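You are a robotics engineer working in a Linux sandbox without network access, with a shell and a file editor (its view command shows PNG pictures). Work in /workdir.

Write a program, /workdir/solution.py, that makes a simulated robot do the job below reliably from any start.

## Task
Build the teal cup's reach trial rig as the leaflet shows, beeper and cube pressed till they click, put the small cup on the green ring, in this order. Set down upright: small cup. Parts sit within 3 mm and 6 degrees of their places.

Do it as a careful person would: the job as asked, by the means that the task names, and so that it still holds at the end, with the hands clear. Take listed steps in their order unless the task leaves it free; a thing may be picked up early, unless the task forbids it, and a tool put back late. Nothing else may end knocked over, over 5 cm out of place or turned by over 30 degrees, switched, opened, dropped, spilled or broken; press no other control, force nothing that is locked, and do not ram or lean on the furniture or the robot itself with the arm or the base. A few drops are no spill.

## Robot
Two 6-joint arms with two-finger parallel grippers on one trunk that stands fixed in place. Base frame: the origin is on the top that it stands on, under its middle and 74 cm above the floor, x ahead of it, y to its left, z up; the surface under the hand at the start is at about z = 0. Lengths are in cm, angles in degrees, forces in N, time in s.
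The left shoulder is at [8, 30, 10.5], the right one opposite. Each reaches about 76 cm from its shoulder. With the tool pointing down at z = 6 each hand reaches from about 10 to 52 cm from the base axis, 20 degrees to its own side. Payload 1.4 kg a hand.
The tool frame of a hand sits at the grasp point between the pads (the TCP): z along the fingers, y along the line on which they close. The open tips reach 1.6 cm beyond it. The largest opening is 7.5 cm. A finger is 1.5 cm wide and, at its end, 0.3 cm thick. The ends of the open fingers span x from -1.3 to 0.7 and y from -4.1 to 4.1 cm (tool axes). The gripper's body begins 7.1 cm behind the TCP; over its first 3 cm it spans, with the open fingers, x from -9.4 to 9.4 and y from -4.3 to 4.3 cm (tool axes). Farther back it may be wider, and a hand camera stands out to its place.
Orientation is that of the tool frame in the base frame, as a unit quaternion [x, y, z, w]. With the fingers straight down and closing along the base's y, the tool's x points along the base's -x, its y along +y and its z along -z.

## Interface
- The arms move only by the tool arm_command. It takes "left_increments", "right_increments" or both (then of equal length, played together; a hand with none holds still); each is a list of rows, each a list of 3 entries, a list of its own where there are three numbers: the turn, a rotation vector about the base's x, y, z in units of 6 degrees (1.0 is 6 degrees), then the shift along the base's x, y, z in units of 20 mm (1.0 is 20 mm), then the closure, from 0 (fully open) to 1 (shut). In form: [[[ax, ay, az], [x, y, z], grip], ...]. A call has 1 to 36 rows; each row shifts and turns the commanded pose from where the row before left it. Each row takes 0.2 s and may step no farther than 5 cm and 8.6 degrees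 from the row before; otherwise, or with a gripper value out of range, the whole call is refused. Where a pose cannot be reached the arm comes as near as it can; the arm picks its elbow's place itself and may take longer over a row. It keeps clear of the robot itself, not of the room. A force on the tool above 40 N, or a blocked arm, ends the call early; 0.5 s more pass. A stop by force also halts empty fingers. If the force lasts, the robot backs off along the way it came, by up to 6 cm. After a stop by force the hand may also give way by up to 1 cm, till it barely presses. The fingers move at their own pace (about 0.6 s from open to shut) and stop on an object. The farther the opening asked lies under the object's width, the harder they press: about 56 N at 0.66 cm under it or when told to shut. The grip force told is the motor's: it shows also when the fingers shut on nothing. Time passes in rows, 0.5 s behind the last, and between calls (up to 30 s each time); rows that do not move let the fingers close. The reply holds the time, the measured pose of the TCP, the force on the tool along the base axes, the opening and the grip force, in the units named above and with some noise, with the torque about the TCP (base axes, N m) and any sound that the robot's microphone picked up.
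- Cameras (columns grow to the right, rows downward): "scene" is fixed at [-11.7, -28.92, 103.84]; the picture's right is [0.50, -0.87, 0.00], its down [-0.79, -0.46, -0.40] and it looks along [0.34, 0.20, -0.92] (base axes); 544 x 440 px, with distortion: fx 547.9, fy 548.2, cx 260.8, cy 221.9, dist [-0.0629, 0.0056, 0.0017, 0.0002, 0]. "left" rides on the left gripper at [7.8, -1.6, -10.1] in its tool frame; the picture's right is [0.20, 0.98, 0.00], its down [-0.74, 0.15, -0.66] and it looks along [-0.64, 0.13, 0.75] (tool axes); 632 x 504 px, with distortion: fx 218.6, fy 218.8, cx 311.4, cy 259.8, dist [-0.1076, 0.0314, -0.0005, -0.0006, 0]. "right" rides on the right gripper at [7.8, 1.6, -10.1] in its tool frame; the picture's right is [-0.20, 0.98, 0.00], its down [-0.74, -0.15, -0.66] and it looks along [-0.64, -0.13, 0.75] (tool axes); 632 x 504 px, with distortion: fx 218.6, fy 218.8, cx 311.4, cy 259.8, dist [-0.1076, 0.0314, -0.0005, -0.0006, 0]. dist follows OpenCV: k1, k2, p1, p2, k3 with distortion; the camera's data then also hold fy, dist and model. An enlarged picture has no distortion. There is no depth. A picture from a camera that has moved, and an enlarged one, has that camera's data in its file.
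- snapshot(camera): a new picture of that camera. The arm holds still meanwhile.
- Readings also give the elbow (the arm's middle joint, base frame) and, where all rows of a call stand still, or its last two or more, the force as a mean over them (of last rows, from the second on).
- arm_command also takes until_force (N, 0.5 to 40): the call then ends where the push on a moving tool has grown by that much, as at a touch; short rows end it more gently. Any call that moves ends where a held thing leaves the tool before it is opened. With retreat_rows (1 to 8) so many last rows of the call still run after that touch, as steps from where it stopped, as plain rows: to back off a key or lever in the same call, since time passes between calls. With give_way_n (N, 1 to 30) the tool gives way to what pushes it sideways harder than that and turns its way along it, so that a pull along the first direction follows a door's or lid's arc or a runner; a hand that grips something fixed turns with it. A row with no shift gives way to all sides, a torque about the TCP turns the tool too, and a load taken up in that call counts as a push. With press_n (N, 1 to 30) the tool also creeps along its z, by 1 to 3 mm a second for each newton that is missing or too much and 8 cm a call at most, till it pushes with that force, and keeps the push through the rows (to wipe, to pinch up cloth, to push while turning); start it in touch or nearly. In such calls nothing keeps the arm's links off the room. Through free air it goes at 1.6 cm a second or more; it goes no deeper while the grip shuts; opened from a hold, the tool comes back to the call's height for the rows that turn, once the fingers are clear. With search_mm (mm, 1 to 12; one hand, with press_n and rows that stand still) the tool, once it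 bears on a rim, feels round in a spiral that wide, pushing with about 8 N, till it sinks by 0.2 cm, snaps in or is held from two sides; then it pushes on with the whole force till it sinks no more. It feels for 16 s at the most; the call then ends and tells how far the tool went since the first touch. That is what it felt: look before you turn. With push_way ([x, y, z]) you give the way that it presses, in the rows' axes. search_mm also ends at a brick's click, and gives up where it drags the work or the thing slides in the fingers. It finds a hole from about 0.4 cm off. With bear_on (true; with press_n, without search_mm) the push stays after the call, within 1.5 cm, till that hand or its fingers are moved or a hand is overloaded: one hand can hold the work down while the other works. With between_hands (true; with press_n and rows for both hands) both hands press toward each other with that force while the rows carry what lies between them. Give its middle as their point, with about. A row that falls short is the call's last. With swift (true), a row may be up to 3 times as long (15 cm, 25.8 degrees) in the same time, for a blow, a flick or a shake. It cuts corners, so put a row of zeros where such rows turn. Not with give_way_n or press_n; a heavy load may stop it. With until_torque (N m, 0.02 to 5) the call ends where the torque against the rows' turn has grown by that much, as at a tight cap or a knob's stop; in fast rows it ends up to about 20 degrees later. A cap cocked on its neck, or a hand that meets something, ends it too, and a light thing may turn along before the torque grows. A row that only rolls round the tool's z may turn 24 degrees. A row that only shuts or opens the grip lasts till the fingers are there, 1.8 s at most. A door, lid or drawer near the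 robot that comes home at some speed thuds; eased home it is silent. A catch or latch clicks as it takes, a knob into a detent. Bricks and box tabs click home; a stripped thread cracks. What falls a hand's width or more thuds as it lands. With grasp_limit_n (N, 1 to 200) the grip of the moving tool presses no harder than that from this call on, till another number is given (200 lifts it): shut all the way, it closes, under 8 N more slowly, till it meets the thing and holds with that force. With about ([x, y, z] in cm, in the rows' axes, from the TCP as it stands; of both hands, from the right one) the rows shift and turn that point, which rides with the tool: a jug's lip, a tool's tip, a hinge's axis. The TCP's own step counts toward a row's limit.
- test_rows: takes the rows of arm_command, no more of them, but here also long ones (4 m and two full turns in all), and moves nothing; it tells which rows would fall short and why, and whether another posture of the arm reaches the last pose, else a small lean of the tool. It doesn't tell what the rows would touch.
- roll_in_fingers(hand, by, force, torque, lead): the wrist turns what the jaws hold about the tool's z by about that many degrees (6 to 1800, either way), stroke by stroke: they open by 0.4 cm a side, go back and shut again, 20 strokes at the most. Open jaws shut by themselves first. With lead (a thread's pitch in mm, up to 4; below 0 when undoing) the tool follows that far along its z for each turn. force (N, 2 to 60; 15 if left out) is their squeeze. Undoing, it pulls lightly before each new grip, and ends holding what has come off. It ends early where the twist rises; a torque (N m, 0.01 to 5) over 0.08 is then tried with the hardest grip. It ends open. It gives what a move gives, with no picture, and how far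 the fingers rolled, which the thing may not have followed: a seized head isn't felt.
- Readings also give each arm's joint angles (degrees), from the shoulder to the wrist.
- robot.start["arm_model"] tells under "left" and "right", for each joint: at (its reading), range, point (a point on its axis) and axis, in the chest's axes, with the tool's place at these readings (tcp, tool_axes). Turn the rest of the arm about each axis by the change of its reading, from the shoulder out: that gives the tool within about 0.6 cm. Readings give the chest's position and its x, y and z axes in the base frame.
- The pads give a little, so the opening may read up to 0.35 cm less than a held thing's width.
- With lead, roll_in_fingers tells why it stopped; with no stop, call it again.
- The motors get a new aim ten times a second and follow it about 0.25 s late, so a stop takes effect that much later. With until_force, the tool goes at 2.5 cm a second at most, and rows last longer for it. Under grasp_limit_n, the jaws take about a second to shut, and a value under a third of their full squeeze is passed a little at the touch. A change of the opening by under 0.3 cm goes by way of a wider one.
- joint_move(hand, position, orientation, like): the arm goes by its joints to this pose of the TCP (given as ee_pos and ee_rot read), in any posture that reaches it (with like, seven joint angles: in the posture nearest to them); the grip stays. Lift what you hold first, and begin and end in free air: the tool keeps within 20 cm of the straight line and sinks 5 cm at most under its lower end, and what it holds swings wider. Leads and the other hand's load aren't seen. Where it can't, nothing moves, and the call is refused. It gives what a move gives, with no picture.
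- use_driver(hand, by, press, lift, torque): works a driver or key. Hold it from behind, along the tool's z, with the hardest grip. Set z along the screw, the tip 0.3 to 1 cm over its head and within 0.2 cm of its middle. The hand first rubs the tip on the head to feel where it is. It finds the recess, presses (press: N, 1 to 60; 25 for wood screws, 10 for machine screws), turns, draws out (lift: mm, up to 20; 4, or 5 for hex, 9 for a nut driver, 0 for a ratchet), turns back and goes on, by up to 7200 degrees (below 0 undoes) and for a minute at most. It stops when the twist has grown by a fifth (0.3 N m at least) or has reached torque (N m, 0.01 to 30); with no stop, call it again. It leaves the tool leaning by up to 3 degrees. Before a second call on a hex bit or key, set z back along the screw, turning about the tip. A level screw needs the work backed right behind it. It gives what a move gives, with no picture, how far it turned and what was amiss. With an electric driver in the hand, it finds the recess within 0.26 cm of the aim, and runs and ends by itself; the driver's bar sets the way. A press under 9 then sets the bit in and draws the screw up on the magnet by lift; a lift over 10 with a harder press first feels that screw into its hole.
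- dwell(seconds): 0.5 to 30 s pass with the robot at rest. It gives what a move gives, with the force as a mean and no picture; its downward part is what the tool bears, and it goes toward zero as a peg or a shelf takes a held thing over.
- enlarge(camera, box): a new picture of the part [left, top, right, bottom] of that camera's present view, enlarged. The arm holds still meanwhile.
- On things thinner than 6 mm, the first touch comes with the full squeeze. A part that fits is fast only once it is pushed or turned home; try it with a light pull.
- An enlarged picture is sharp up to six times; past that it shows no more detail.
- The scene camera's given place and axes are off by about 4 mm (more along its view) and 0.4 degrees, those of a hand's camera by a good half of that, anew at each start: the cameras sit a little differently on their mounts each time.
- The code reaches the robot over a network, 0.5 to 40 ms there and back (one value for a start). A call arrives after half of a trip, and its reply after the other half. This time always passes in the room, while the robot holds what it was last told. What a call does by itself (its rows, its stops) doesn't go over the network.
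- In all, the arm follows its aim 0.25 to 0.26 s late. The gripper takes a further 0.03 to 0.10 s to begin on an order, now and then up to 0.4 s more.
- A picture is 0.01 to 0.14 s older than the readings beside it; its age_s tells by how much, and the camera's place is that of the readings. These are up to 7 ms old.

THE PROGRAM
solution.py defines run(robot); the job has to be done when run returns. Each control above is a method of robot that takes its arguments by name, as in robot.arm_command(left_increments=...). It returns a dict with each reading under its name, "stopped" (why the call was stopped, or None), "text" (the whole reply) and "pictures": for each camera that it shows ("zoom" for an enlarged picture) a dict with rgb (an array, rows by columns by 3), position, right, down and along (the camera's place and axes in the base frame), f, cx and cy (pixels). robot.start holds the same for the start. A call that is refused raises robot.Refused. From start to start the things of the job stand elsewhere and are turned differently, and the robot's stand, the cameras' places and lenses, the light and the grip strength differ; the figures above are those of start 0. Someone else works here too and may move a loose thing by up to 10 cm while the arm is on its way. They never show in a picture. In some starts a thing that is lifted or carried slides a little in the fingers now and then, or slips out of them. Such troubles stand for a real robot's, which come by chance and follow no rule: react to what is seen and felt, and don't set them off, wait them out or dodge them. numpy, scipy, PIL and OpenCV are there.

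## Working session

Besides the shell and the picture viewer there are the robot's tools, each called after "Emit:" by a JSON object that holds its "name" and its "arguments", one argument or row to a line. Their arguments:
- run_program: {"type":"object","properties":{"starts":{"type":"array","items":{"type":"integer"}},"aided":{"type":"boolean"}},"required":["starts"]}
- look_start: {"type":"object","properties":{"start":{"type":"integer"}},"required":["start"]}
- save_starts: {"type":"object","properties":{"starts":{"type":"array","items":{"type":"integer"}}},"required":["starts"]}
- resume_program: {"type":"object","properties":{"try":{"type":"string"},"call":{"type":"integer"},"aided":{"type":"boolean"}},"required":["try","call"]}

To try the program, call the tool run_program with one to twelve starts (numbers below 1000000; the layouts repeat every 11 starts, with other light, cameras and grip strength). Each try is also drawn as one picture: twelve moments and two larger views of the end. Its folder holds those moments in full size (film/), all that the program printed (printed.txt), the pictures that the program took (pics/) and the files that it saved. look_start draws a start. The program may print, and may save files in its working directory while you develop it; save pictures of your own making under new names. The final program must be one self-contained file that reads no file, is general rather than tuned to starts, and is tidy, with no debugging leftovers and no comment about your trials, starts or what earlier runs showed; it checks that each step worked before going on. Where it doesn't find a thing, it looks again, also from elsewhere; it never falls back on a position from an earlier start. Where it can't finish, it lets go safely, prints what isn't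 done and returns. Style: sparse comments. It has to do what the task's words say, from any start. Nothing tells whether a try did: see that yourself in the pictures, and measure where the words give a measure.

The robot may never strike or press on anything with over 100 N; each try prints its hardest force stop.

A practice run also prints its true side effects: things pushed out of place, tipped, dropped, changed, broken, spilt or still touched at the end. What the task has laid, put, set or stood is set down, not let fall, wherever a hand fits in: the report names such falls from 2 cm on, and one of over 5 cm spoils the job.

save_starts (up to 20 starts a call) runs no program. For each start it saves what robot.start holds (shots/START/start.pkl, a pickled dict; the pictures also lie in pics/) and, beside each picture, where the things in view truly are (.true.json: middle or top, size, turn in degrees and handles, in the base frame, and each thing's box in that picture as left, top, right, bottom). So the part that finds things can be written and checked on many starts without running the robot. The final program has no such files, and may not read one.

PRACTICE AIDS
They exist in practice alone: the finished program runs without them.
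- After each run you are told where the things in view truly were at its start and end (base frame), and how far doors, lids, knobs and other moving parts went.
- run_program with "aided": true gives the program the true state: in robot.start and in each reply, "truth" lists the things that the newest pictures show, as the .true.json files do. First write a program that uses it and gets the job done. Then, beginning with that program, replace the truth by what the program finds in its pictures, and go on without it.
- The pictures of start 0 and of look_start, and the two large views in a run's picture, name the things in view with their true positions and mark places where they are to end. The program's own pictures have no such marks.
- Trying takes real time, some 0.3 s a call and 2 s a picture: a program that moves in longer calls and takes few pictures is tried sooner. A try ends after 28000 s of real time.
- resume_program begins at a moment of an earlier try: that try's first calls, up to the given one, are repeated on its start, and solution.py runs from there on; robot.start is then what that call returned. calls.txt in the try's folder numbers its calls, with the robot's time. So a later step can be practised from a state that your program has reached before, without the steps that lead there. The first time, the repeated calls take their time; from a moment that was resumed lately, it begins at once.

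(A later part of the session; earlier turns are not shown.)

View /workdir/tmp/m.png

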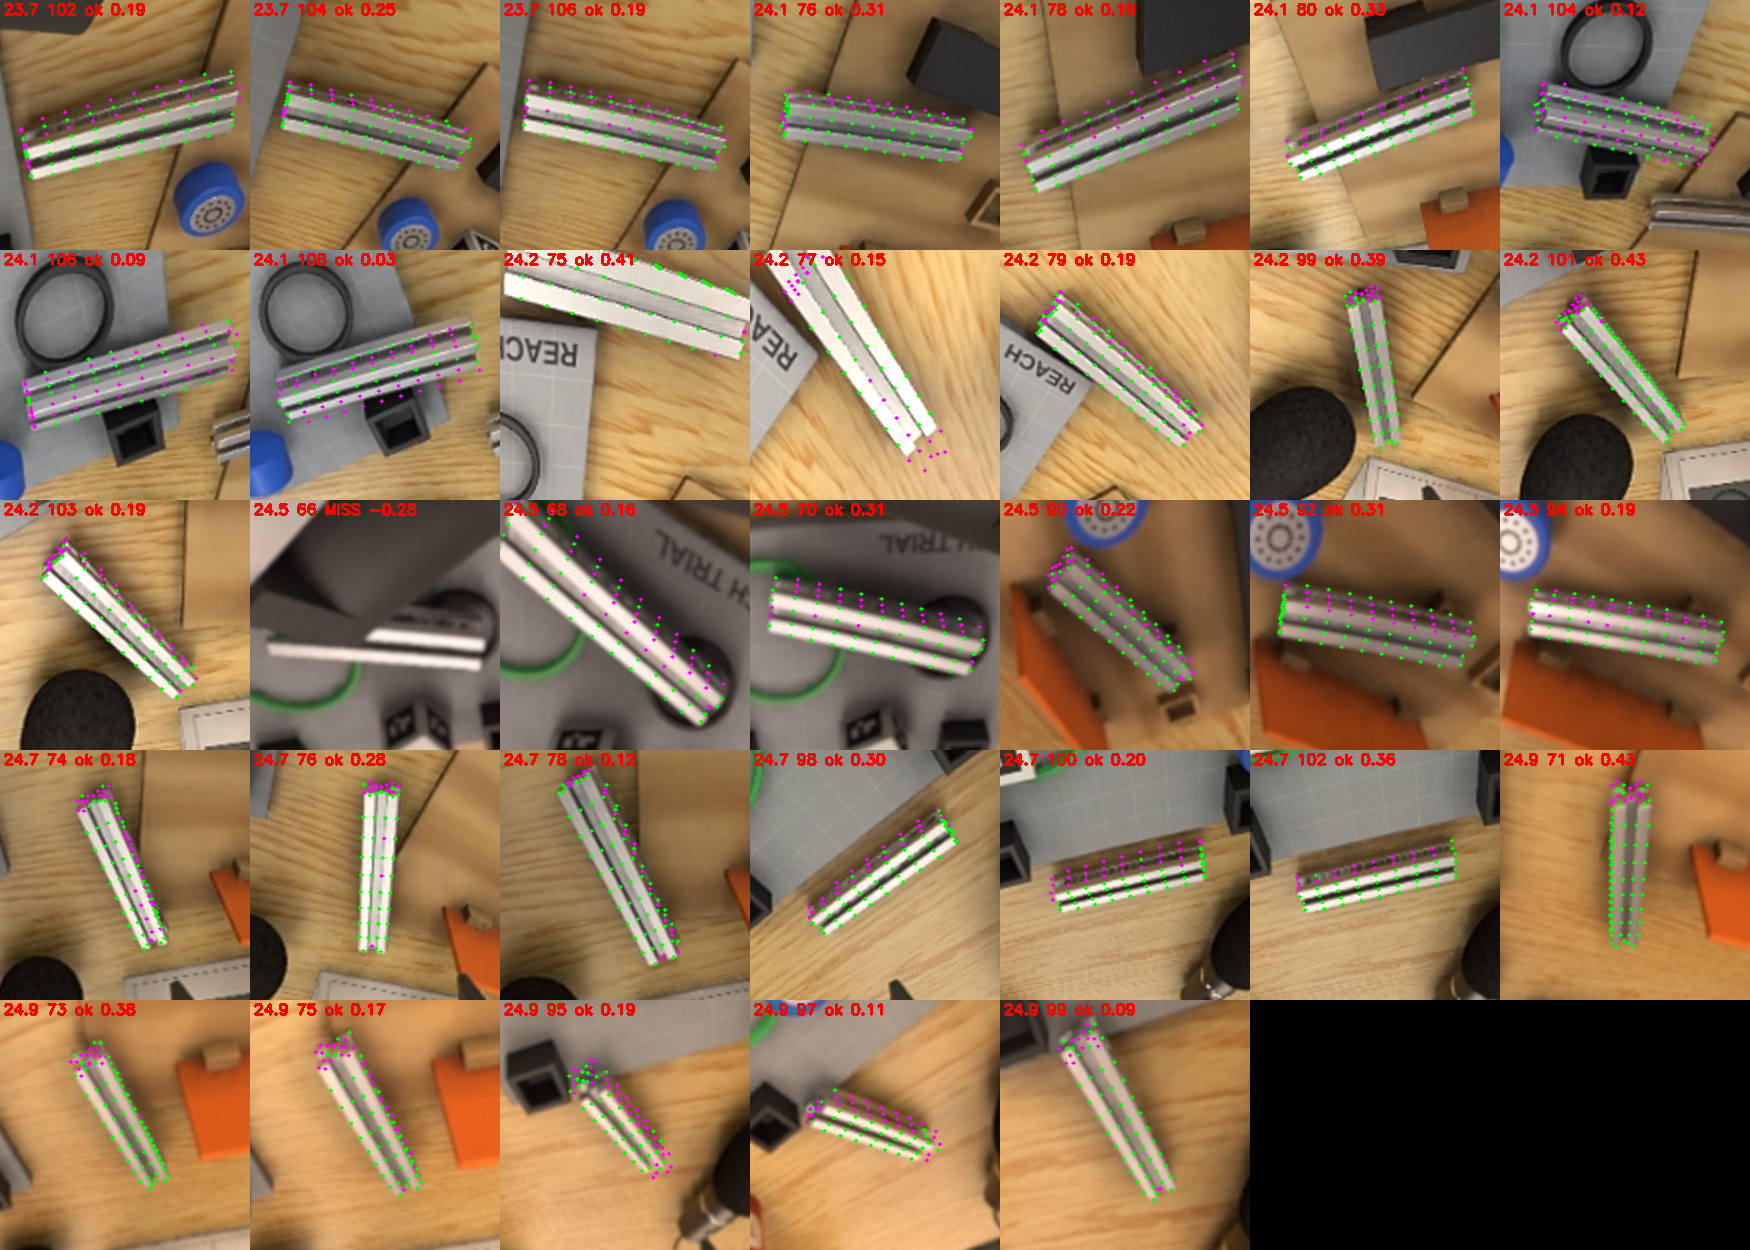

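```bash
cd /workdir; ls; wc -l src/*.py; cat build.sh; ls runs 2>/dev/null | tail -5
```

```text
__pycache__
build.sh
debug.py
dev.py
dims.json
dims.py
exp_head.py
fallen.py
inject.py
kin.py
mont.py
pics
rect.py
runs
sec.sh
shots
solution.py
src
start0
stat.py
t1.py
t10.py
t11.py
t12.py
t13.py
t14.py
t15.py
t16.py
t17.py
t18.py
t19.py
t2.py
t20.py
t21.py
t22.py
t23.py
t24.py
t25.py
t26.py
t27.py
t28.py
t29.py
t3.py
t30.py
t31.py
t32.py
t33.py
t34.py
t35.py
t36.py
t37.py
t38.py
t39.py
t4.py
t40.py
t41.py
t5.py
t6.py
t7.py
t8.py
t9.py
tmp
   94 src/a_geom.py
  243 src/b_shapes.py
  341 src/c_vision.py
  199 src/d_arm.py
  232 src/e_world.py
  140 src/f_plan.py
  507 src/g_job.py
 1756 total
#!/bin/bash
# ./build.sh [debug [STOP_AFTER [DROPS-dict [TILTS-dict]]]]
cd /workdir; cat src/[a-z]_*.py > solution.py
if [ "$1" = debug ]; then printf '\nVERBOSE = True\nSTOP_AFTER = "%s"\n' "$2" >> solution.py; cat debug.py >> solution.py; fi
if [ -n "$3" ]; then printf '\nDROPS = dict(%s)\nTILTS = dict(%s)\n' "$3" "$4" >> solution.py; cat inject.py >> solution.py; fi
python3 -m py_compile solution.py && wc -l solution.py
024_start1
024_start2
024_start5
024_start7
024_start9
```

```bash
cd /workdir; cat src/a_geom.py src/b_shapes.py
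```

```text
"""Builds the reach trial rig with the right arm, guided by model fits in its hand camera's pictures."""
from dataclasses import dataclass

import cv2
import numpy as np
from scipy.ndimage import maximum_filter1d
from scipy.spatial import ConvexHull, KDTree
from scipy.spatial.transform import Rotation

DEG = np.pi / 180
UP = np.array([0.0, 0.0, 1.0])


class Trouble(Exception):
    """A step did not work out."""


class Lost(Exception):
    """A thing can't be got at any more."""


# ---------------------------------------------------------------- geometry

def frame(position=(0, 0, 0), yaw=0.0):
    T = np.eye(4)
    c, s = np.cos(yaw * DEG), np.sin(yaw * DEG)
    T[:2, :2] = [[c, -s], [s, c]]
    T[:3, 3] = position
    return T


def tool_frame(position, yaw=0.0, lean=0.0, roll=0.0):
    """Fingers down; a positive lean swings their tips away from the camera's side."""
    T = frame(position)
    T[:3, :3] = Rotation.from_euler("ZYX", [yaw, -lean, roll], degrees=True).as_matrix() * [-1, 1, -1]
    return T


def inverse(T):
    return np.linalg.inv(T)


def apply(T, points):
    points = np.asarray(points, float)
    if T.ndim == 2:
        return points @ T[:3, :3].T + T[:3, 3]
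    return (T[..., :3, :3] @ points[..., None])[..., 0] + T[..., :3, 3]


def turn(vector):
    """Rotation matrices for rotation vectors."""
    angle = norm(vector)[..., None, None] + 1e-12
    K = np.cross(np.eye(3), vector[..., None, :]) / angle
    return np.eye(3) + np.sin(angle) * K + (1 - np.cos(angle)) * K @ K


def nudged(T, twist):
    """T shifted by twist[:3] and turned about its own origin by twist[3:], both in the outer axes."""
    out = T + np.zeros(twist.shape[:-1] + (4, 4))
    out[..., :3, 3] += twist[..., :3]
    out[..., :3, :3] = turn(twist[..., 3:]) @ out[..., :3, :3]
    return out


def twist_between(A, B):
    R = B[..., :3, :3] @ np.swapaxes(A[..., :3, :3], -1, -2)
    vector = Rotation.from_matrix(R.reshape(-1, 3, 3)).as_rotvec().reshape(R.shape[:-1])
    return np.concatenate([B[..., :3, 3] - A[..., :3, 3], vector], -1)


def raised(T, height):
    return frame((0, 0, height)) @ T


def yaw_of(T):
    return np.arctan2(T[1, 0], T[0, 0]) / DEG


def tilt_of(T):
    return np.arccos(np.clip(T[2, 2], -1, 1)) / DEG


def wrap(angle, period=360.0):
    return (angle + period / 2) % period - period / 2


def norm(v):
    return np.linalg.norm(v, axis=-1)


def spread(shift, turn):
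    """Standard deviations of a twist, from cm and degrees."""
    return np.r_[np.broadcast_to(shift, 3), np.broadcast_to(turn, 3) * DEG]


# ---------------------------------------------------------------- shapes

PAINT = dict(
    wood=(205, 165, 100), board=(170, 125, 75), plate=(128, 125, 125), dark=(48, 46, 46), green=(55, 135, 55),
    blue=(50, 80, 180), white=(200, 195, 190), orange=(215, 100, 35), metal=(185, 175, 165), slot=(95, 88, 82),
    teal=(58, 122, 106), yellow=(215, 185, 7), lining=(170, 165, 155), hand=(48, 46, 46))
MATERIAL = {name: k for k, name in enumerate(PAINT)}
TONE_AXES = np.array([[0.2, 0.2, 0.2], [1.0, -1.0, 0.0], [0.45, 0.45, -0.9]], np.float32)


def tone(rgb):
    """Log brightness and two log colour ratios: differences of these don't depend on the light."""
    return np.log(np.asarray(rgb, np.float32) + 10) @ TONE_AXES.T


TONES = tone(list(PAINT.values()))


class Block:
    """A convex solid, given by its corners."""

    def __init__(self, corners, paint):
        self.corners = np.asarray(corners, float)
        self.material = MATERIAL[paint]
        self.planes = np.unique(ConvexHull(self.corners).equations.round(6), axis=0)

    def hit(self, origin, rays):
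        rate = rays @ self.planes[:, :3].T
        rate[np.abs(rate) < 1e-9] = 1e-9
        t = -(self.planes[:, :3] @ origin + self.planes[:, 3]) / rate
        entry = np.where(rate < 0, t, -np.inf)
        face, near = entry.argmax(1), entry.max(1)
        met = (near > 0) & (near < np.where(rate > 0, t, np.inf).min(1))
        return np.where(met, near, np.inf), self.planes[face, :3]

    def edges(self, eye, step):
        on = np.abs(self.corners @ self.planes[:, :3].T + self.planes[:, 3]) < 1e-4
        pairs = np.argwhere(np.triu(on.astype(int) @ on.T >= 2, 1))
        return [line(self.corners[i], self.corners[j], step) for i, j in pairs]


class Tube:
    """An upright tube, or a cylinder if it has no bore."""

    def __init__(self, x, y, bore, radius, z0, z1, paint):
        self.centre = np.array([x, y, 0.0])
        self.bore, self.radius, self.z0, self.z1 = bore, radius, z0, z1
        self.material = MATERIAL[paint]
        angles = np.arange(12) * np.pi / 6
        self.corners = np.array([[x + radius * np.cos(a), y + radius * np.sin(a), z] for a in angles for z in (z0, z1)])

    def hit(self, origin, rays):
        o = origin - self.centre
        best, normal = np.full(len(rays), np.inf), np.zeros_like(rays)
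        a, b = (rays[:, :2] ** 2).sum(1) + 1e-12, rays[:, :2] @ o[:2]
        for radius, side in ((self.radius, 1), (self.bore, -1)):
            if radius > 0:
                root = b * b - a * (o[:2] @ o[:2] - radius ** 2)
                t = (-b - side * np.sqrt(np.abs(root))) / a
                p = o + t[:, None] * rays
                met = (root > 0) & (t > 0) & (t < best) & (p[:, 2] > self.z0) & (p[:, 2] < self.z1)
                best[met], normal[met] = t[met], p[met] * [1, 1, 0] * side / radius
        for z, side in ((self.z1, 1), (self.z0, -1)):
            t = (z - o[2]) / np.where(np.abs(rays[:, 2]) < 1e-9, 1e-9, rays[:, 2])
            r = norm(o[:2] + t[:, None] * rays[:, :2])
            met = (t > 0) & (t < best) & (r >= self.bore) & (r <= self.radius)
            best[met], normal[met] = t[met], UP * side
        return best, normal

    def edges(self, eye, step):
        out = []
        for radius in filter(None, (self.bore, self.radius)):
            a = np.linspace(0, 2 * np.pi, max(16, int(2 * np.pi * radius / step)), endpoint=False)
            outward = np.c_[np.cos(a), np.sin(a), 0 * a]
            out += [(self.centre + radius * outward + UP * z, np.cross(UP, outward)) for z in (self.z0, self.z1)]
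        to_eye = (eye - self.centre)[:2]
        if norm(to_eye) > self.radius:
            for side in (1, -1):
                a = np.arctan2(to_eye[1], to_eye[0]) + side * np.arccos(self.radius / norm(to_eye))
                p = self.centre + self.radius * np.array([np.cos(a), np.sin(a), 0])
                out.append(line(p + UP * self.z0, p + UP * self.z1, step))
        return out


class Band(Tube):
    """A tube whose edges are too faint to be measured."""

    def edges(self, eye, step):
        return []


class Ring(Tube):
    """A level ring of round wire."""

    def __init__(self, x, y, z, radius, wire, paint):
        super().__init__(x, y, radius - wire, radius + wire, z - wire, z + wire, paint)
        self.middle, self.core, self.wire = np.array([x, y, z]), radius, wire

    def hit(self, origin, rays):
        t, normal = super().hit(origin, rays)
        near = np.flatnonzero(np.isfinite(t))
        for _ in range(14):
            p = origin + t[near, None] * rays[near] - self.middle
            out = p - p * [1, 1, 0] * self.core / norm(p[:, :2])[:, None]
            t[near] += norm(out) - self.wire
        normal[near] = out / norm(out)[:, None]
        t[near[norm(out) > self.wire + 0.002]] = np.inf
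        return t, normal

    def edges(self, eye, step):
        a = np.linspace(0, 2 * np.pi, int(2 * np.pi * self.core / step), endpoint=False)
        outward = np.c_[np.cos(a), np.sin(a), 0 * a]
        core, along = self.middle + self.core * outward, np.cross(UP, outward)
        across = np.cross(core - eye, along)
        return [(core + side * self.wire * across / norm(across)[:, None], along) for side in (-1, 1)]


def line(a, b, step):
    length = norm(b - a)
    count = max(1, int(round(length / step * min(1.0, (4.0 / length) ** 0.35))))
    if length < 0.2:
        count = 0
    shares = (np.arange(count) + 1.0) / (count + 1)
    return a + shares[:, None] * (b - a), np.tile((b - a) / length, (count, 1))


def box(x, y, size_x, size_y, z0, z1, paint):
    return Block([[x + a * size_x / 2, y + b * size_y / 2, z] for a in (-1, 1) for b in (-1, 1) for z in (z0, z1)], paint)


def collar(x, y, inner, outer, z0, z1, paint):
    wall, middle = (outer - inner) / 2, (outer + inner) / 4
    return ([box(x + s * middle, y, wall, outer, z0, z1, paint) for s in (-1, 1)]
            + [box(x, y + s * middle, outer, wall, z0, z1, paint) for s in (-1, 1)])


def marker(yaw):
    """The white patches of the pattern on one side of the cube."""
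    patches = np.array([(-2, 0, -1, 0), (-1, 0, 0, 1), (0, 1, -2, -1), (1, 2, -1, 1)]) * 0.427
    return [Block(apply(frame((0, 0, 1.76), yaw), [(x, y, z) for x in (1.8, 1.815) for y in p[:2] for z in p[2:]]), "white")
            for p in patches]


# Every thing has its origin in the middle of its underside; lengths are in cm.
PLATE_TOP, BOARD_TOP, SOCKET_TOP = 1.4, 0.8, 3.6
POST_X, POST_Y, POST_LENGTH = 8.0, 5.5, 11.0
BEEPER_SEAT, CUP_SEAT = (-6.0, -2.0), (4.0, -2.5)
KIT = {"post 1": (-8.5, -0.5), "post 2": (-2.0, -0.5), "cube": (3.5, -0.5), "beeper": (10.0, -0.5),
       "screen": (0.0, 6.0), "rail": (-1.0, -7.5)}
SHAPES = {
    "base": [box(0, 0, 21.92, 15.9, 0, PLATE_TOP, "plate"),
             Tube(*BEEPER_SEAT, 2.06, 2.44, PLATE_TOP, 2.0, "dark"),
             Ring(*CUP_SEAT, 1.63, 4.01, 0.31, "green"),
             *[b for s in (-1, 1) for b in collar(s * POST_X, POST_Y, 2.2, 3.06, PLATE_TOP, SOCKET_TOP, "dark")],
             *[box(s * POST_X, POST_Y, 2.2, 2.2, PLATE_TOP, 1.45, "dark") for s in (-1, 1)]],
    "board": [box(0, 0, 24.96, 18.0, 0, BOARD_TOP, "board"),
              *[b for post in ("post 1", "post 2") for b in collar(*KIT[post], 2.36, 3.02, BOARD_TOP, 2.0, "board")],
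              *[box(s * 5, KIT["screen"][1] + t * 0.7, 1.95, 0.8, BOARD_TOP, 2.4, "board") for s in (-1, 1) for t in (-1, 1)]],
    "beeper": [Tube(0, 0, 0, 1.96, 0, 2.34, "blue"), Tube(0, 0, 0, 1.39, 2.34, 2.37, "white")],
    "post": [box(0, 0, 0.8, 0.8, 0, POST_LENGTH - 0.02, "slot"), box(0, 0, 0.8, 0.8, POST_LENGTH - 0.02, POST_LENGTH, "metal"),
             *[box(a * 0.65, b * 0.65, 0.66, 0.66, 0, POST_LENGTH, "metal") for a in (-1, 1) for b in (-1, 1)]],
    "screen": [box(0, 0, 14.93, 0.43, 0.02, 7.56, "orange")],
    "rail": [box(0, 0, 18.93, 2.85, 1.03, 1.8, "dark"), box(0, 0, 0.95, 0.95, 1.8, 3.0, "dark"),
             *[box(s * 8.025, 0, 2.88, 2.85, 0, 1.03, "dark") for s in (-1, 1)]],
    "cube": [box(0, 0, 3.6, 3.6, 0, 3.58, "white"), *[b for yaw in range(0, 360, 90) for b in marker(yaw)],
             box(0, 0, 3.62, 2.56, 0.48, 3.04, "dark"), box(0, 0, 2.56, 3.62, 0.48, 3.04, "dark")],
    "cup": [Band(0, 0, 3.18, 3.31, 0, 3.03, "teal"), Tube(0, 0, 3.2, 3.312, 0.22, 0.38, "white"),
            Tube(0, 0, 3.18, 3.33, 3.03, 5.68, "yellow"), Tube(0, 0, 3.18, 3.31, 5.68, 8.08, "teal"),
            Tube(0, 0, 3.16, 3.18, 0.2, 6.85, "lining"), Band(0, 0, 0, 3.16, 0.15, 0.3, "lining")],
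}


# Sections of a finger in the tool frame: z, x of its front and back, y of its inside and outside from the jaw's plane.
FINGER = np.array([[1.56, 0.55, -0.5, 0.02, 0.26], [-1.13, 0.57, -3.0, 0.165, 0.78], [-5.2, 0.58, -7.0, 0.39, 2.42],
                   [-7.1, 0.58, -7.0, 0.39, 2.42]])


def hand_shape(opening, margin=0.0, paint="hand"):
    """The gripper in its tool frame: two tapered fingers, the body and the motor."""
    solids = [Block([[x, side * (opening / 2 + y), z + margin] for z, front, back, inner, outer in FINGER[k:k + 2]
                     for x in (front + margin, back - margin) for y in (inner - margin, outer + margin)], paint)
              for side in (-1, 1) for k in range(3)]
    return solids + [box(-4.1, 0, 10.6, 2 * max(4.8, opening / 2 + 2.6), -9.5, -6.0, "hand"), box(-4.4, 0, 6.6, 6.6, -18, -9.5, "hand")]


class Thing:
    """A rigid thing at an estimated pose. It moves along with its carrier: another thing, or "camera"."""

    def __init__(self, name, pose, solids=None, carrier=None):
        self.name, self.kind, self.pose, self.carrier = name, name.split()[0], pose, carrier
        self.solids = solids or SHAPES[self.kind]
        corners = np.vstack([s.corners for s in self.solids])
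        self.corners, self.low, self.high = corners[ConvexHull(corners).vertices], corners.min(0), corners.max(0)
        self.middle, self.radius = (self.low + self.high) / 2, norm(self.high - self.low) / 2
        self.strayed = False

    @property
    def place(self):
        return self.pose[:3, 3]

    @property
    def centre(self):
        return apply(self.pose, self.middle)

    @property
    def top(self):
        return apply(self.pose, self.corners)[:, 2].max()

    def tipped(self, tilt, yaw=0):
        """The move, in its own frame, that tips it over about its middle."""
        return nudged(frame(self.middle, yaw), np.r_[0, 0, 0, frame(yaw=yaw)[:3, 1] * tilt * DEG]) @ frame(-self.middle)

    def at_rest(self, tilt):
        """Its pose when it lies tipped over on the origin."""
        pose = self.tipped(tilt)
        return raised(pose, -apply(pose, self.corners)[:, 2].min())

    def levelled(self):
        """Its pose, turned about its middle till one of its axes is upright."""
        axis = self.pose[:3, np.abs(self.pose[2, :3]).argmax()]
        tilt = Rotation.align_vectors([UP * axis[2]], [axis])[0].as_rotvec()
        return nudged(self.pose @ frame(self.middle), np.r_[0, 0, 0, tilt]) @ frame(-self.middle)


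def cast(things, origin, rays):
    """Distance, material, normal and owner of what each unit ray meets first; the table lies behind it all."""
    distance = np.where(rays[:, 2] < -1e-3, -origin[2] / np.minimum(rays[:, 2], -1e-3), 1e3)
    material, owner = np.full(len(rays), MATERIAL["wood"]), np.full(len(rays), -1)
    normal = np.tile(UP, (len(rays), 1))
    for k, thing in enumerate(things):
        near = np.flatnonzero(norm(np.cross(rays, thing.centre - origin)) < thing.radius + 0.1)
        if not len(near):
            continue
        R = thing.pose[:3, :3]
        local_origin, local_rays = (origin - thing.place) @ R, rays[near] @ R
        for solid in thing.solids:
            t, n = solid.hit(local_origin, local_rays)
            met = t < distance[near]
            at = near[met]
            distance[at], material[at], normal[at], owner[at] = t[met], solid.material, n[met] @ R.T, k
    return distance, material, normal, owner
```

```bash
cd /workdir; cat src/c_vision.py
```

```text
# ---------------------------------------------------------------- fitting shapes to pictures

class View:
    """A picture with its lens. The pose that goes with it is kept apart, since it is estimated."""

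    def __init__(self, picture):
        self.rgb = np.asarray(picture["rgb"], np.float32)
        self.tones = tone(cv2.GaussianBlur(self.rgb, (0, 0), 0.6))
        self.size = np.array(self.rgb.shape[1::-1])
        self.focal = np.array([picture["f"], picture.get("fy") or picture["f"]], float)
        self.centre = np.array([picture["cx"], picture["cy"]], float)
        self.dist = np.zeros(5) if picture.get("dist") is None else np.asarray(picture["dist"], float)
        self.told = frame(picture["position"])
        axes = np.array([picture["right"], picture["down"], picture["along"]], float).T
        self.told[:3, :3] = Rotation.from_matrix(axes).as_matrix()

    def project(self, local):
        xy = local[..., :2] / np.maximum(local[..., 2:], 0.2)
        x, y = xy[..., 0], xy[..., 1]
        k1, k2, p1, p2, k3 = self.dist
        r2 = np.minimum(x * x + y * y, 6.0)
        radial = 1 + r2 * (k1 + r2 * (k2 + r2 * k3))
        bent = np.stack([x * radial + 2 * p1 * x * y + p2 * (r2 + 2 * x * x),
                         y * radial + p1 * (r2 + 2 * y * y) + 2 * p2 * x * y], -1)
        return bent * self.focal + self.centre

    def inside(self, local, border=4):
        pixels = self.project(local)
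        return (local[..., 2] > 2) & (pixels > border).all(-1) & (pixels < self.size - 1 - border).all(-1)


class Outline:
    """Points on the visible edges of some things in one view, with the change of tone to be expected across each."""

    def __init__(self, view, camera, things, fitted, gap=7.0):
        self.view = view
        eye, to_camera = camera[:3, 3], inverse(camera)
        parts = []
        for k in fitted:
            thing = things[k]
            step = np.clip(gap * norm(thing.centre - eye) / view.focal[0], 0.15, thing.radius / 4)
            local_eye = apply(inverse(thing.pose), eye)
            edges = [e for solid in thing.solids for e in solid.edges(local_eye, step)]
            local = np.vstack([e[0] for e in edges])
            parts.append((local, apply(thing.pose, local), np.vstack([e[1] for e in edges]) @ thing.pose[:3, :3].T,
                          np.full(len(local), k)))
        local, points, tangents, owner = (np.concatenate(p) for p in zip(*parts))
        reach = norm(points - eye)
        rays = (points - eye) / reach[:, None]
        across = np.cross(rays, tangents)
        keep = view.inside(apply(to_camera, points)) & (norm(across) > 0.15)
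        keep[keep] = cast(things, eye, rays[keep])[0] > reach[keep] - 0.06
        local, points, tangents, owner, rays = local[keep], points[keep], tangents[keep], owner[keep], rays[keep]
        across = across[keep] / norm(across[keep])[:, None]
        depth, material, normal, _ = zip(*(cast(things, eye, rays + s * across / view.focal[0]) for s in (-1, 1)))
        shade = [np.c_[0.27 * (np.maximum(n[:, 2], 0) - 1), np.zeros((len(n), 2))] for n in normal]
        change = TONES[material[1]] + shade[1] - TONES[material[0]] - shade[0]
        same = material[0] == material[1]
        crease = ((normal[0] * normal[1]).sum(1) < 0.5) | (np.abs(depth[0] - depth[1]) > 0.6)
        unsigned = norm(change) < 0.15
        keep = (~same | crease) & (material[0] != MATERIAL["hand"]) & (material[1] != MATERIAL["hand"])
        keep &= ~unsigned | (material[0] == MATERIAL["metal"]) | (material[1] == MATERIAL["metal"])
        change[unsigned] = [0.2, 0, 0]
        self.local, self.owner, self.change, self.unsigned = local[keep], owner[keep], change[keep], unsigned[keep]
        self.weight = np.where(same, 0.35, np.clip(norm(change) / 0.45, 0.35, 1.0))[keep]
        seen = apply(to_camera, points[keep])
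        pixels = view.project(seen)
        along = view.project(seen + 0.01 * tangents[keep] @ camera[:3, :3]) - pixels
        self.along = along / norm(along)[:, None]
        self.normal = self.along[:, ::-1] * [-1, 1]
        side = view.project(seen + 0.01 * across[keep] @ camera[:3, :3]) - pixels
        self.normal *= np.sign((side * self.normal).sum(1))[:, None]
        self.locate(camera, things)

    def locate(self, camera, things):
        """Pixels of the points, and how they move with the points."""
        self.points = np.zeros_like(self.local)
        for k in np.unique(self.owner):
            self.points[self.owner == k] = apply(things[k].pose, self.local[self.owner == k])
        seen = apply(inverse(camera), self.points)
        self.pixels = self.view.project(seen)
        self.slope = np.stack([self.view.project(seen + 1e-3 * axis) - self.pixels for axis in camera[:3, :3]], -1) / 1e-3

    def strips(self, image, reach, sideways):
        offsets = np.arange(-reach, reach + 1)
        at = (self.pixels[:, None, None] + sideways[:, None, None] * self.along[:, None, None]
              + offsets[:, None] * self.normal[:, None, None]).astype(np.float32)
        flat = at.reshape(-1, len(offsets), 2)
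        rows = [cv2.remap(image, part, None, cv2.INTER_LINEAR, borderMode=cv2.BORDER_REPLICATE)
                for part in np.array_split(flat, len(flat) // 30000 + 1)]
        return np.concatenate(rows).reshape(at.shape[:3] + (3,))

    def response(self, strips):
        """How well each place on the strips shows the expected edge: 1 is its full contrast."""
        step = strips[..., 3:, :] - strips[..., :-3, :]
        step = (step[..., 1:, :] + step[..., :-1, :]) / 2
        size = norm(self.change)[:, None, None]
        match = np.einsum("nabc,nc->nab", step, self.change.astype(np.float32)) / size
        match[self.unsigned] = np.abs(match[self.unsigned])
        stray = np.sqrt(np.maximum((step ** 2).sum(-1) - match ** 2, 0))
        return (match - 0.35 * stray) / size

    def field(self, reach):
        """Edge evidence around each point, for trying many poses at once."""
        self.stride = max(3, reach // 6)
        sideways = np.arange(-(reach // self.stride), reach // self.stride + 1) * float(self.stride)
        response = self.response(self.strips(self.view.tones, reach + 2, sideways))
        crest = response >= maximum_filter1d(response, 3, axis=-1)
        return (np.clip((response - 0.1) / 0.35, 0, 1) * crest).astype(np.float32)

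    def match(self, reach):
        """Picks the likeliest edge across each point, to a fraction of a pixel."""
        sideways = np.array([-1.5, 0.0, 1.5])
        response = self.response(self.strips(self.view.tones, reach + 4, sideways).mean(1, keepdims=True))[:, 0]
        offsets = np.arange(-reach - 2, reach + 3)
        crest = (response >= maximum_filter1d(response, 3, axis=-1)) & (np.abs(offsets) <= reach)
        merit = np.clip(response - 0.1, 0, 0.7) * crest * np.exp(-(offsets / (reach + 1.0)) ** 2)
        best, rows = np.clip(merit.argmax(1), 2, len(offsets) - 3), np.arange(len(merit))
        self.quality = np.clip((response[rows, best] - 0.12) / 0.25, 0, 1) * (merit.max(1) > 0)
        raw = self.strips(self.view.rgb, reach + 4, sideways).mean(1)
        around = raw[rows[:, None], best[:, None] + np.arange(5 + 2) - 1]
        direction = around[:, 5] - around[:, 1]
        rise = np.einsum("nkc,nc->nk", np.diff(around, axis=1), direction)
        rise = np.maximum(rise - 0.3 * rise.max(1, keepdims=True), 0) + 1e-6
        fine = (rise * (np.arange(6) - 2.5)).sum(1) / rise.sum(1)
        self.target = self.pixels + (offsets[best] + fine)[:, None] * self.normal

    def error(self):
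        return ((self.target - self.pixels) * self.normal).sum(1)


class Fit:
    """Adjusts a camera's pose and the poses of things until their edges lie on those in the camera's pictures.

    shared maps "camera" and some things to 6 x n matrices: their twists for n common errors of one sigma.
    own maps things to such matrices, or just sigmas, for errors of their own.
    Things that are not in used only hide others.
    """

    def __init__(self, views, camera, things, used, shared, own):
        self.views, self.things = views, things
        self.used = [k for k, thing in enumerate(things) if thing in used]
        self.first = {"camera": camera, **{thing: thing.pose for thing in things}}
        own = {key: np.diag(m) if m.ndim == 1 else m for key, m in own.items()}
        own = {key: m[:, m.any(0)] for key, m in own.items()}
        self.common = start = max([m.shape[1] for m in shared.values()], default=0)
        size = start + sum(m.shape[1] for m in own.values())
        self.doubt = {key: np.zeros((6, size)) for key in {**shared, **own}}
        for key, matrix in shared.items():
            self.doubt[key][:, :self.common] = matrix
        for key, matrix in own.items():
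            self.doubt[key][:, start:start + matrix.shape[1]] = matrix
            start += matrix.shape[1]
        self.found, self.information = [], np.eye(size)
        self.set(np.zeros(size))

    def set(self, state):
        self.state = state
        moved = {key: nudged(pose, self.doubt[key] @ state) if key in self.doubt else pose for key, pose in self.first.items()}
        self.camera = moved["camera"]
        for thing in self.things:
            by = thing.carrier
            thing.pose = moved[thing] if by not in moved else moved[by] @ inverse(self.first[by]) @ moved[thing]

    def undo(self):
        self.set(0 * self.state)

    def jacobian(self, outline, direction):
        pull = np.einsum("ni,nij->nj", direction, outline.slope)
        J = np.zeros((len(pull), len(self.state)))
        for key, matrix in self.doubt.items():
            along = np.array([key in (thing, thing.carrier) for thing in self.things])[outline.owner]
            rows, pivot, sign = (~along, self.camera[:3, 3], -1) if key == "camera" else (along, key.place, 1)
            J[rows] += sign * np.c_[pull[rows], np.cross(outline.points[rows] - pivot, pull[rows])] @ matrix
        return J

    def search(self, tries=3000):
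        """A particle search over all that is in doubt, in the first view."""
        outline = Outline(self.views[0], self.camera, self.things, self.used, 10.0)
        if len(outline.owner) < 8:
            return self
        across, along = (self.jacobian(outline, d) for d in (outline.normal, outline.along))
        sigma = np.percentile(norm(across), 80)
        _, effect, basis = np.linalg.svd(across, full_matrices=False)
        basis = basis[:max(1, (effect > 0.3 * len(across) ** 0.5).sum())]
        across, along = ((J @ basis.T).astype(np.float32) for J in (across, along))
        reach = int(np.clip(3 * sigma + 3, 6, 70))
        field = outline.field(reach)
        rows = np.arange(len(field)) * field[0].size
        random = np.random.default_rng(1)
        states = random.normal(size=(tries, len(basis))) * 1.2
        states[0] = 0
        scale = 0.4
        while True:
            slack = max(1.0, sigma * scale * 0.7)
            pooled = cv2.GaussianBlur(maximum_filter1d(field, 2 * int(round(slack)) + 1, axis=-1).reshape(-1, field.shape[2]),
                                      (2 * int(slack) + 1, 1), 0).ravel()
            moves = states.astype(np.float32)
            i = np.clip(np.rint(moves @ along.T / outline.stride) + field.shape[1] // 2, 0, field.shape[1] - 1)
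            j = np.clip(np.rint(moves @ across.T) + reach, 0, 2 * reach)
            score = pooled[rows + (i * field.shape[2] + j).astype(int)] @ outline.weight / outline.weight.sum()
            order = np.argsort(0.002 * (states ** 2).sum(1) - score)
            if sigma * scale < 0.7:
                break
            elite = states[order[:tries // 30]]
            states = np.repeat(elite, 20, axis=0)
            states = np.vstack([elite, states + random.normal(size=states.shape) * scale * random.uniform(0.3, 1, (len(states), 1))])
            scale *= 0.65
        self.set(self.state + states[order[0]] @ basis)
        return self

    def refine(self, reaches=(6, 4, 3, 2)):
        for reach in reaches:
            outlines = (Outline(view, self.camera, self.things, self.used) for view in self.views)
            self.found = [outline for outline in outlines if len(outline.owner)]
            for outline in self.found:
                outline.match(reach)
            for _ in range(4):
                information, gradient = np.eye(len(self.state)), -self.state
                for outline in self.found:
                    J, error = self.jacobian(outline, outline.normal), outline.error()
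                    weight = 0.5 * outline.weight * outline.quality / (1 + (error / (0.3 * reach)) ** 2) ** 1.5
                    information = information + J.T @ (J * weight[:, None])
                    gradient = gradient + J.T @ (weight * error)
                self.information = information
                self.set(self.state + np.linalg.solve(information, gradient))
                for outline in self.found:
                    outline.locate(self.camera, self.things)
        return self

    def support(self, thing, taken=None):
        """The share of a thing's expected edges that the pictures show, and how many were expected.

        Edges near the pixels in the tree taken don't count, since they would show without the thing too.
        """
        total = agreed = 0.0
        for outline in self.found:
            rows = outline.owner == self.things.index(thing)
            if taken:
                rows &= taken.query(outline.pixels)[0] > 3
            total += outline.weight[rows].sum()
            agreed += (outline.weight * outline.quality * np.exp(-(outline.error() / 1.5) ** 2))[rows].sum()
        return agreed / max(total, 1e-6), total


def surface_marks(things):
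    """Points spread over the visible faces of things, with their normals, materials and weights."""
    middle = np.mean([thing.centre for thing in things], axis=0)
    random, found = np.random.default_rng(2), []
    for way in ((0, 0.1, 1), (1, 0, 0.7), (-1, 0, 0.7), (0, 1, 0.7), (0, -1, 0.7)):
        eye = middle + 40 * np.array(way)
        aims = np.vstack([apply(t.pose, random.uniform(t.low, t.high, (900, 3))) for t in things]) - eye
        rays = aims / norm(aims)[:, None]
        distance, material, normal, owner = cast(things, eye, rays)
        found.append(np.c_[eye + distance[:, None] * rays, normal, material][owner >= 0])
    found = random.permutation(np.vstack(found))
    plain = [m for m in np.unique(found[:, 6]) if m not in (MATERIAL["slot"], MATERIAL["lining"])]
    kinds = [m for m in plain if (found[:, 6] == m).mean() > 0.03]
    found = np.vstack([found[found[:, 6] == m][:120 // max(3, len(kinds))] for m in kinds])
    return found[:, :3], found[:, 3:6], found[:, 6].astype(int)


def paint_maps(view, camera, known, beneath):
    """How likely each pixel is to show each paint, judged against the table.

    Known things are left blank; those that may lie beneath others, only in their own paints.
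    """
    grid = np.stack(np.meshgrid(np.arange(10, 42), np.arange(-70, 25), [0]), -1).reshape(-1, 3)
    seen = apply(inverse(camera), grid)
    column, row = view.project(seen[view.inside(seen)]).astype(int).T
    table = view.tones[row, column]
    table = table[(table[:, 2] > 0.25) & (table[:, 0] > np.percentile(table[:, 0], 40))] if len(table) > 50 else []
    tones = view.tones + (TONES[MATERIAL["wood"]] - np.median(table, axis=0) if len(table) > 20 else 0)
    leeway = [0.3, 0.16, 0.16] + np.abs(TONES) * [0, 0.15, 0.15]
    odds = np.stack([1 / (1 + (((tones - t) / w) ** 2).sum(-1)) ** 2 for t, w in zip(TONES, leeway)])
    maps = (odds / odds.max(0) * np.minimum(1, 6 * np.sqrt(odds))).astype(np.float32)
    streaks = cv2.morphologyEx(tones[..., 0].astype(np.float32), cv2.MORPH_GRADIENT, np.ones((7, 7)))
    grey = maps[[MATERIAL[name] for name in ("white", "metal", "plate", "slot")]].max(0)
    maps[MATERIAL["metal"]] = grey * np.clip(streaks / 0.2, 0.15, 1)
    for thing, solid in ((thing, solid) for thing in known + beneath for solid in thing.solids):
        corners = apply(inverse(camera) @ thing.pose, solid.corners)
        if (corners[:, 2] > 1).all():
            for k in range(len(maps)) if thing in known else [solid.material]:
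                cv2.fillConvexPoly(maps[k], cv2.convexHull(view.project(corners).astype(np.int32)), 0.15)
    return maps


def surroundings(pixels, gap):
    """Points all round stacks of pixels, that far outside their convex hulls."""
    angles = np.arange(12) * np.pi / 6
    ways = np.c_[np.cos(angles), np.sin(angles)].astype(np.float32)
    extremes = np.take_along_axis(pixels, (pixels @ ways.T).argmax(1)[..., None], 1) + gap[:, None, None] * ways
    return (extremes + np.roll(extremes, 1, axis=1)) / 2


def likely_poses(view, camera, maps, things, low, high, count):
    """Scored moves between low and high (x, y, height, two tilts, yaw) that best match a group of things to the paint maps.

    A single thing's paint must also end at its outline.
    """
    points, normals, paints = surface_marks(things)
    random, first, n = np.random.default_rng(3), things[0], len(points)
    marks = np.vstack([points, apply(first.pose, first.corners)]).astype(np.float32)
    kinds = (paints[:, None] == np.unique(paints)).astype(np.float32)
    any_paint = maps[np.unique(paints)].max(0)

    def moves(states):
        turned = nudged(np.eye(4), states * [0, 0, 0, 0, 0, DEG])
        return nudged(turned @ frame(first.centre), states * [1, 1, 1, DEG, DEG, 0]) @ frame(-first.centre)

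    def cells(pixels):
        return tuple(np.clip(pixels, 0, view.size - 1).astype(int).T[::-1].swapaxes(1, 2))

    def score(states):
        poses = (inverse(camera) @ moves(states)).astype(np.float32)
        turned = np.swapaxes(poses[:, :3, :3], 1, 2)
        seen = marks @ turned + poses[:, None, :3, 3]
        pixels, inside = view.project(seen), view.inside(seen, 1)
        facing = np.clip(-3 * (normals.astype(np.float32) @ turned * seen[:, :n]).sum(-1) / norm(seen[:, :n]), 0, 1)
        match = np.where(inside[:, :n], maps[(paints, *cells(pixels[:, :n]))], 0.15) * facing
        weight = 1 / (facing @ kinds + 6)
        total = (match @ kinds * weight).sum(1) / ((facing @ kinds * weight).sum(1) + 0.1)
        if len(things) == 1:
            around = surroundings(pixels[:, n:], 1.5 + 0.25 * view.focal[0] / norm(seen[:, 0]))
            total *= 1 - 0.6 * any_paint[cells(around)].mean(1)
        return total

    states = random.uniform(low * [1, 1, 1, 0, 0, 1], high * [1, 1, 1, 0, 0, 1], (20000, 6))
    scores = np.concatenate([score(part) for part in np.array_split(states, 8)])
    for step in (1.2, 0.8, 0.5, 0.3, 0.3, 0.2, 0.15):
        best = np.argsort(-scores)[:300]
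        tried = np.clip(states[best, None] + random.normal(size=(len(best), 12, 6)) * step * [1, 1, 0, 8, 8, 15], low, high)
        tried[:, 0] = states[best]
        results = (score(tried.reshape(-1, 6)) - 3e-4 * norm(tried[..., 3:5]).ravel() ** 2).reshape(len(best), -1)
        states, scores = tried[np.arange(len(best)), results.argmax(1)], results.max(1)
    chosen = []
    for k in np.argsort(-scores):
        if len(chosen) < count and scores[k] > 0.25 and all(norm(states[k, :2] - states[j, :2]) > 2 for j in chosen):
            chosen.append(k)
    return zip(scores[chosen], moves(states[chosen]))
```

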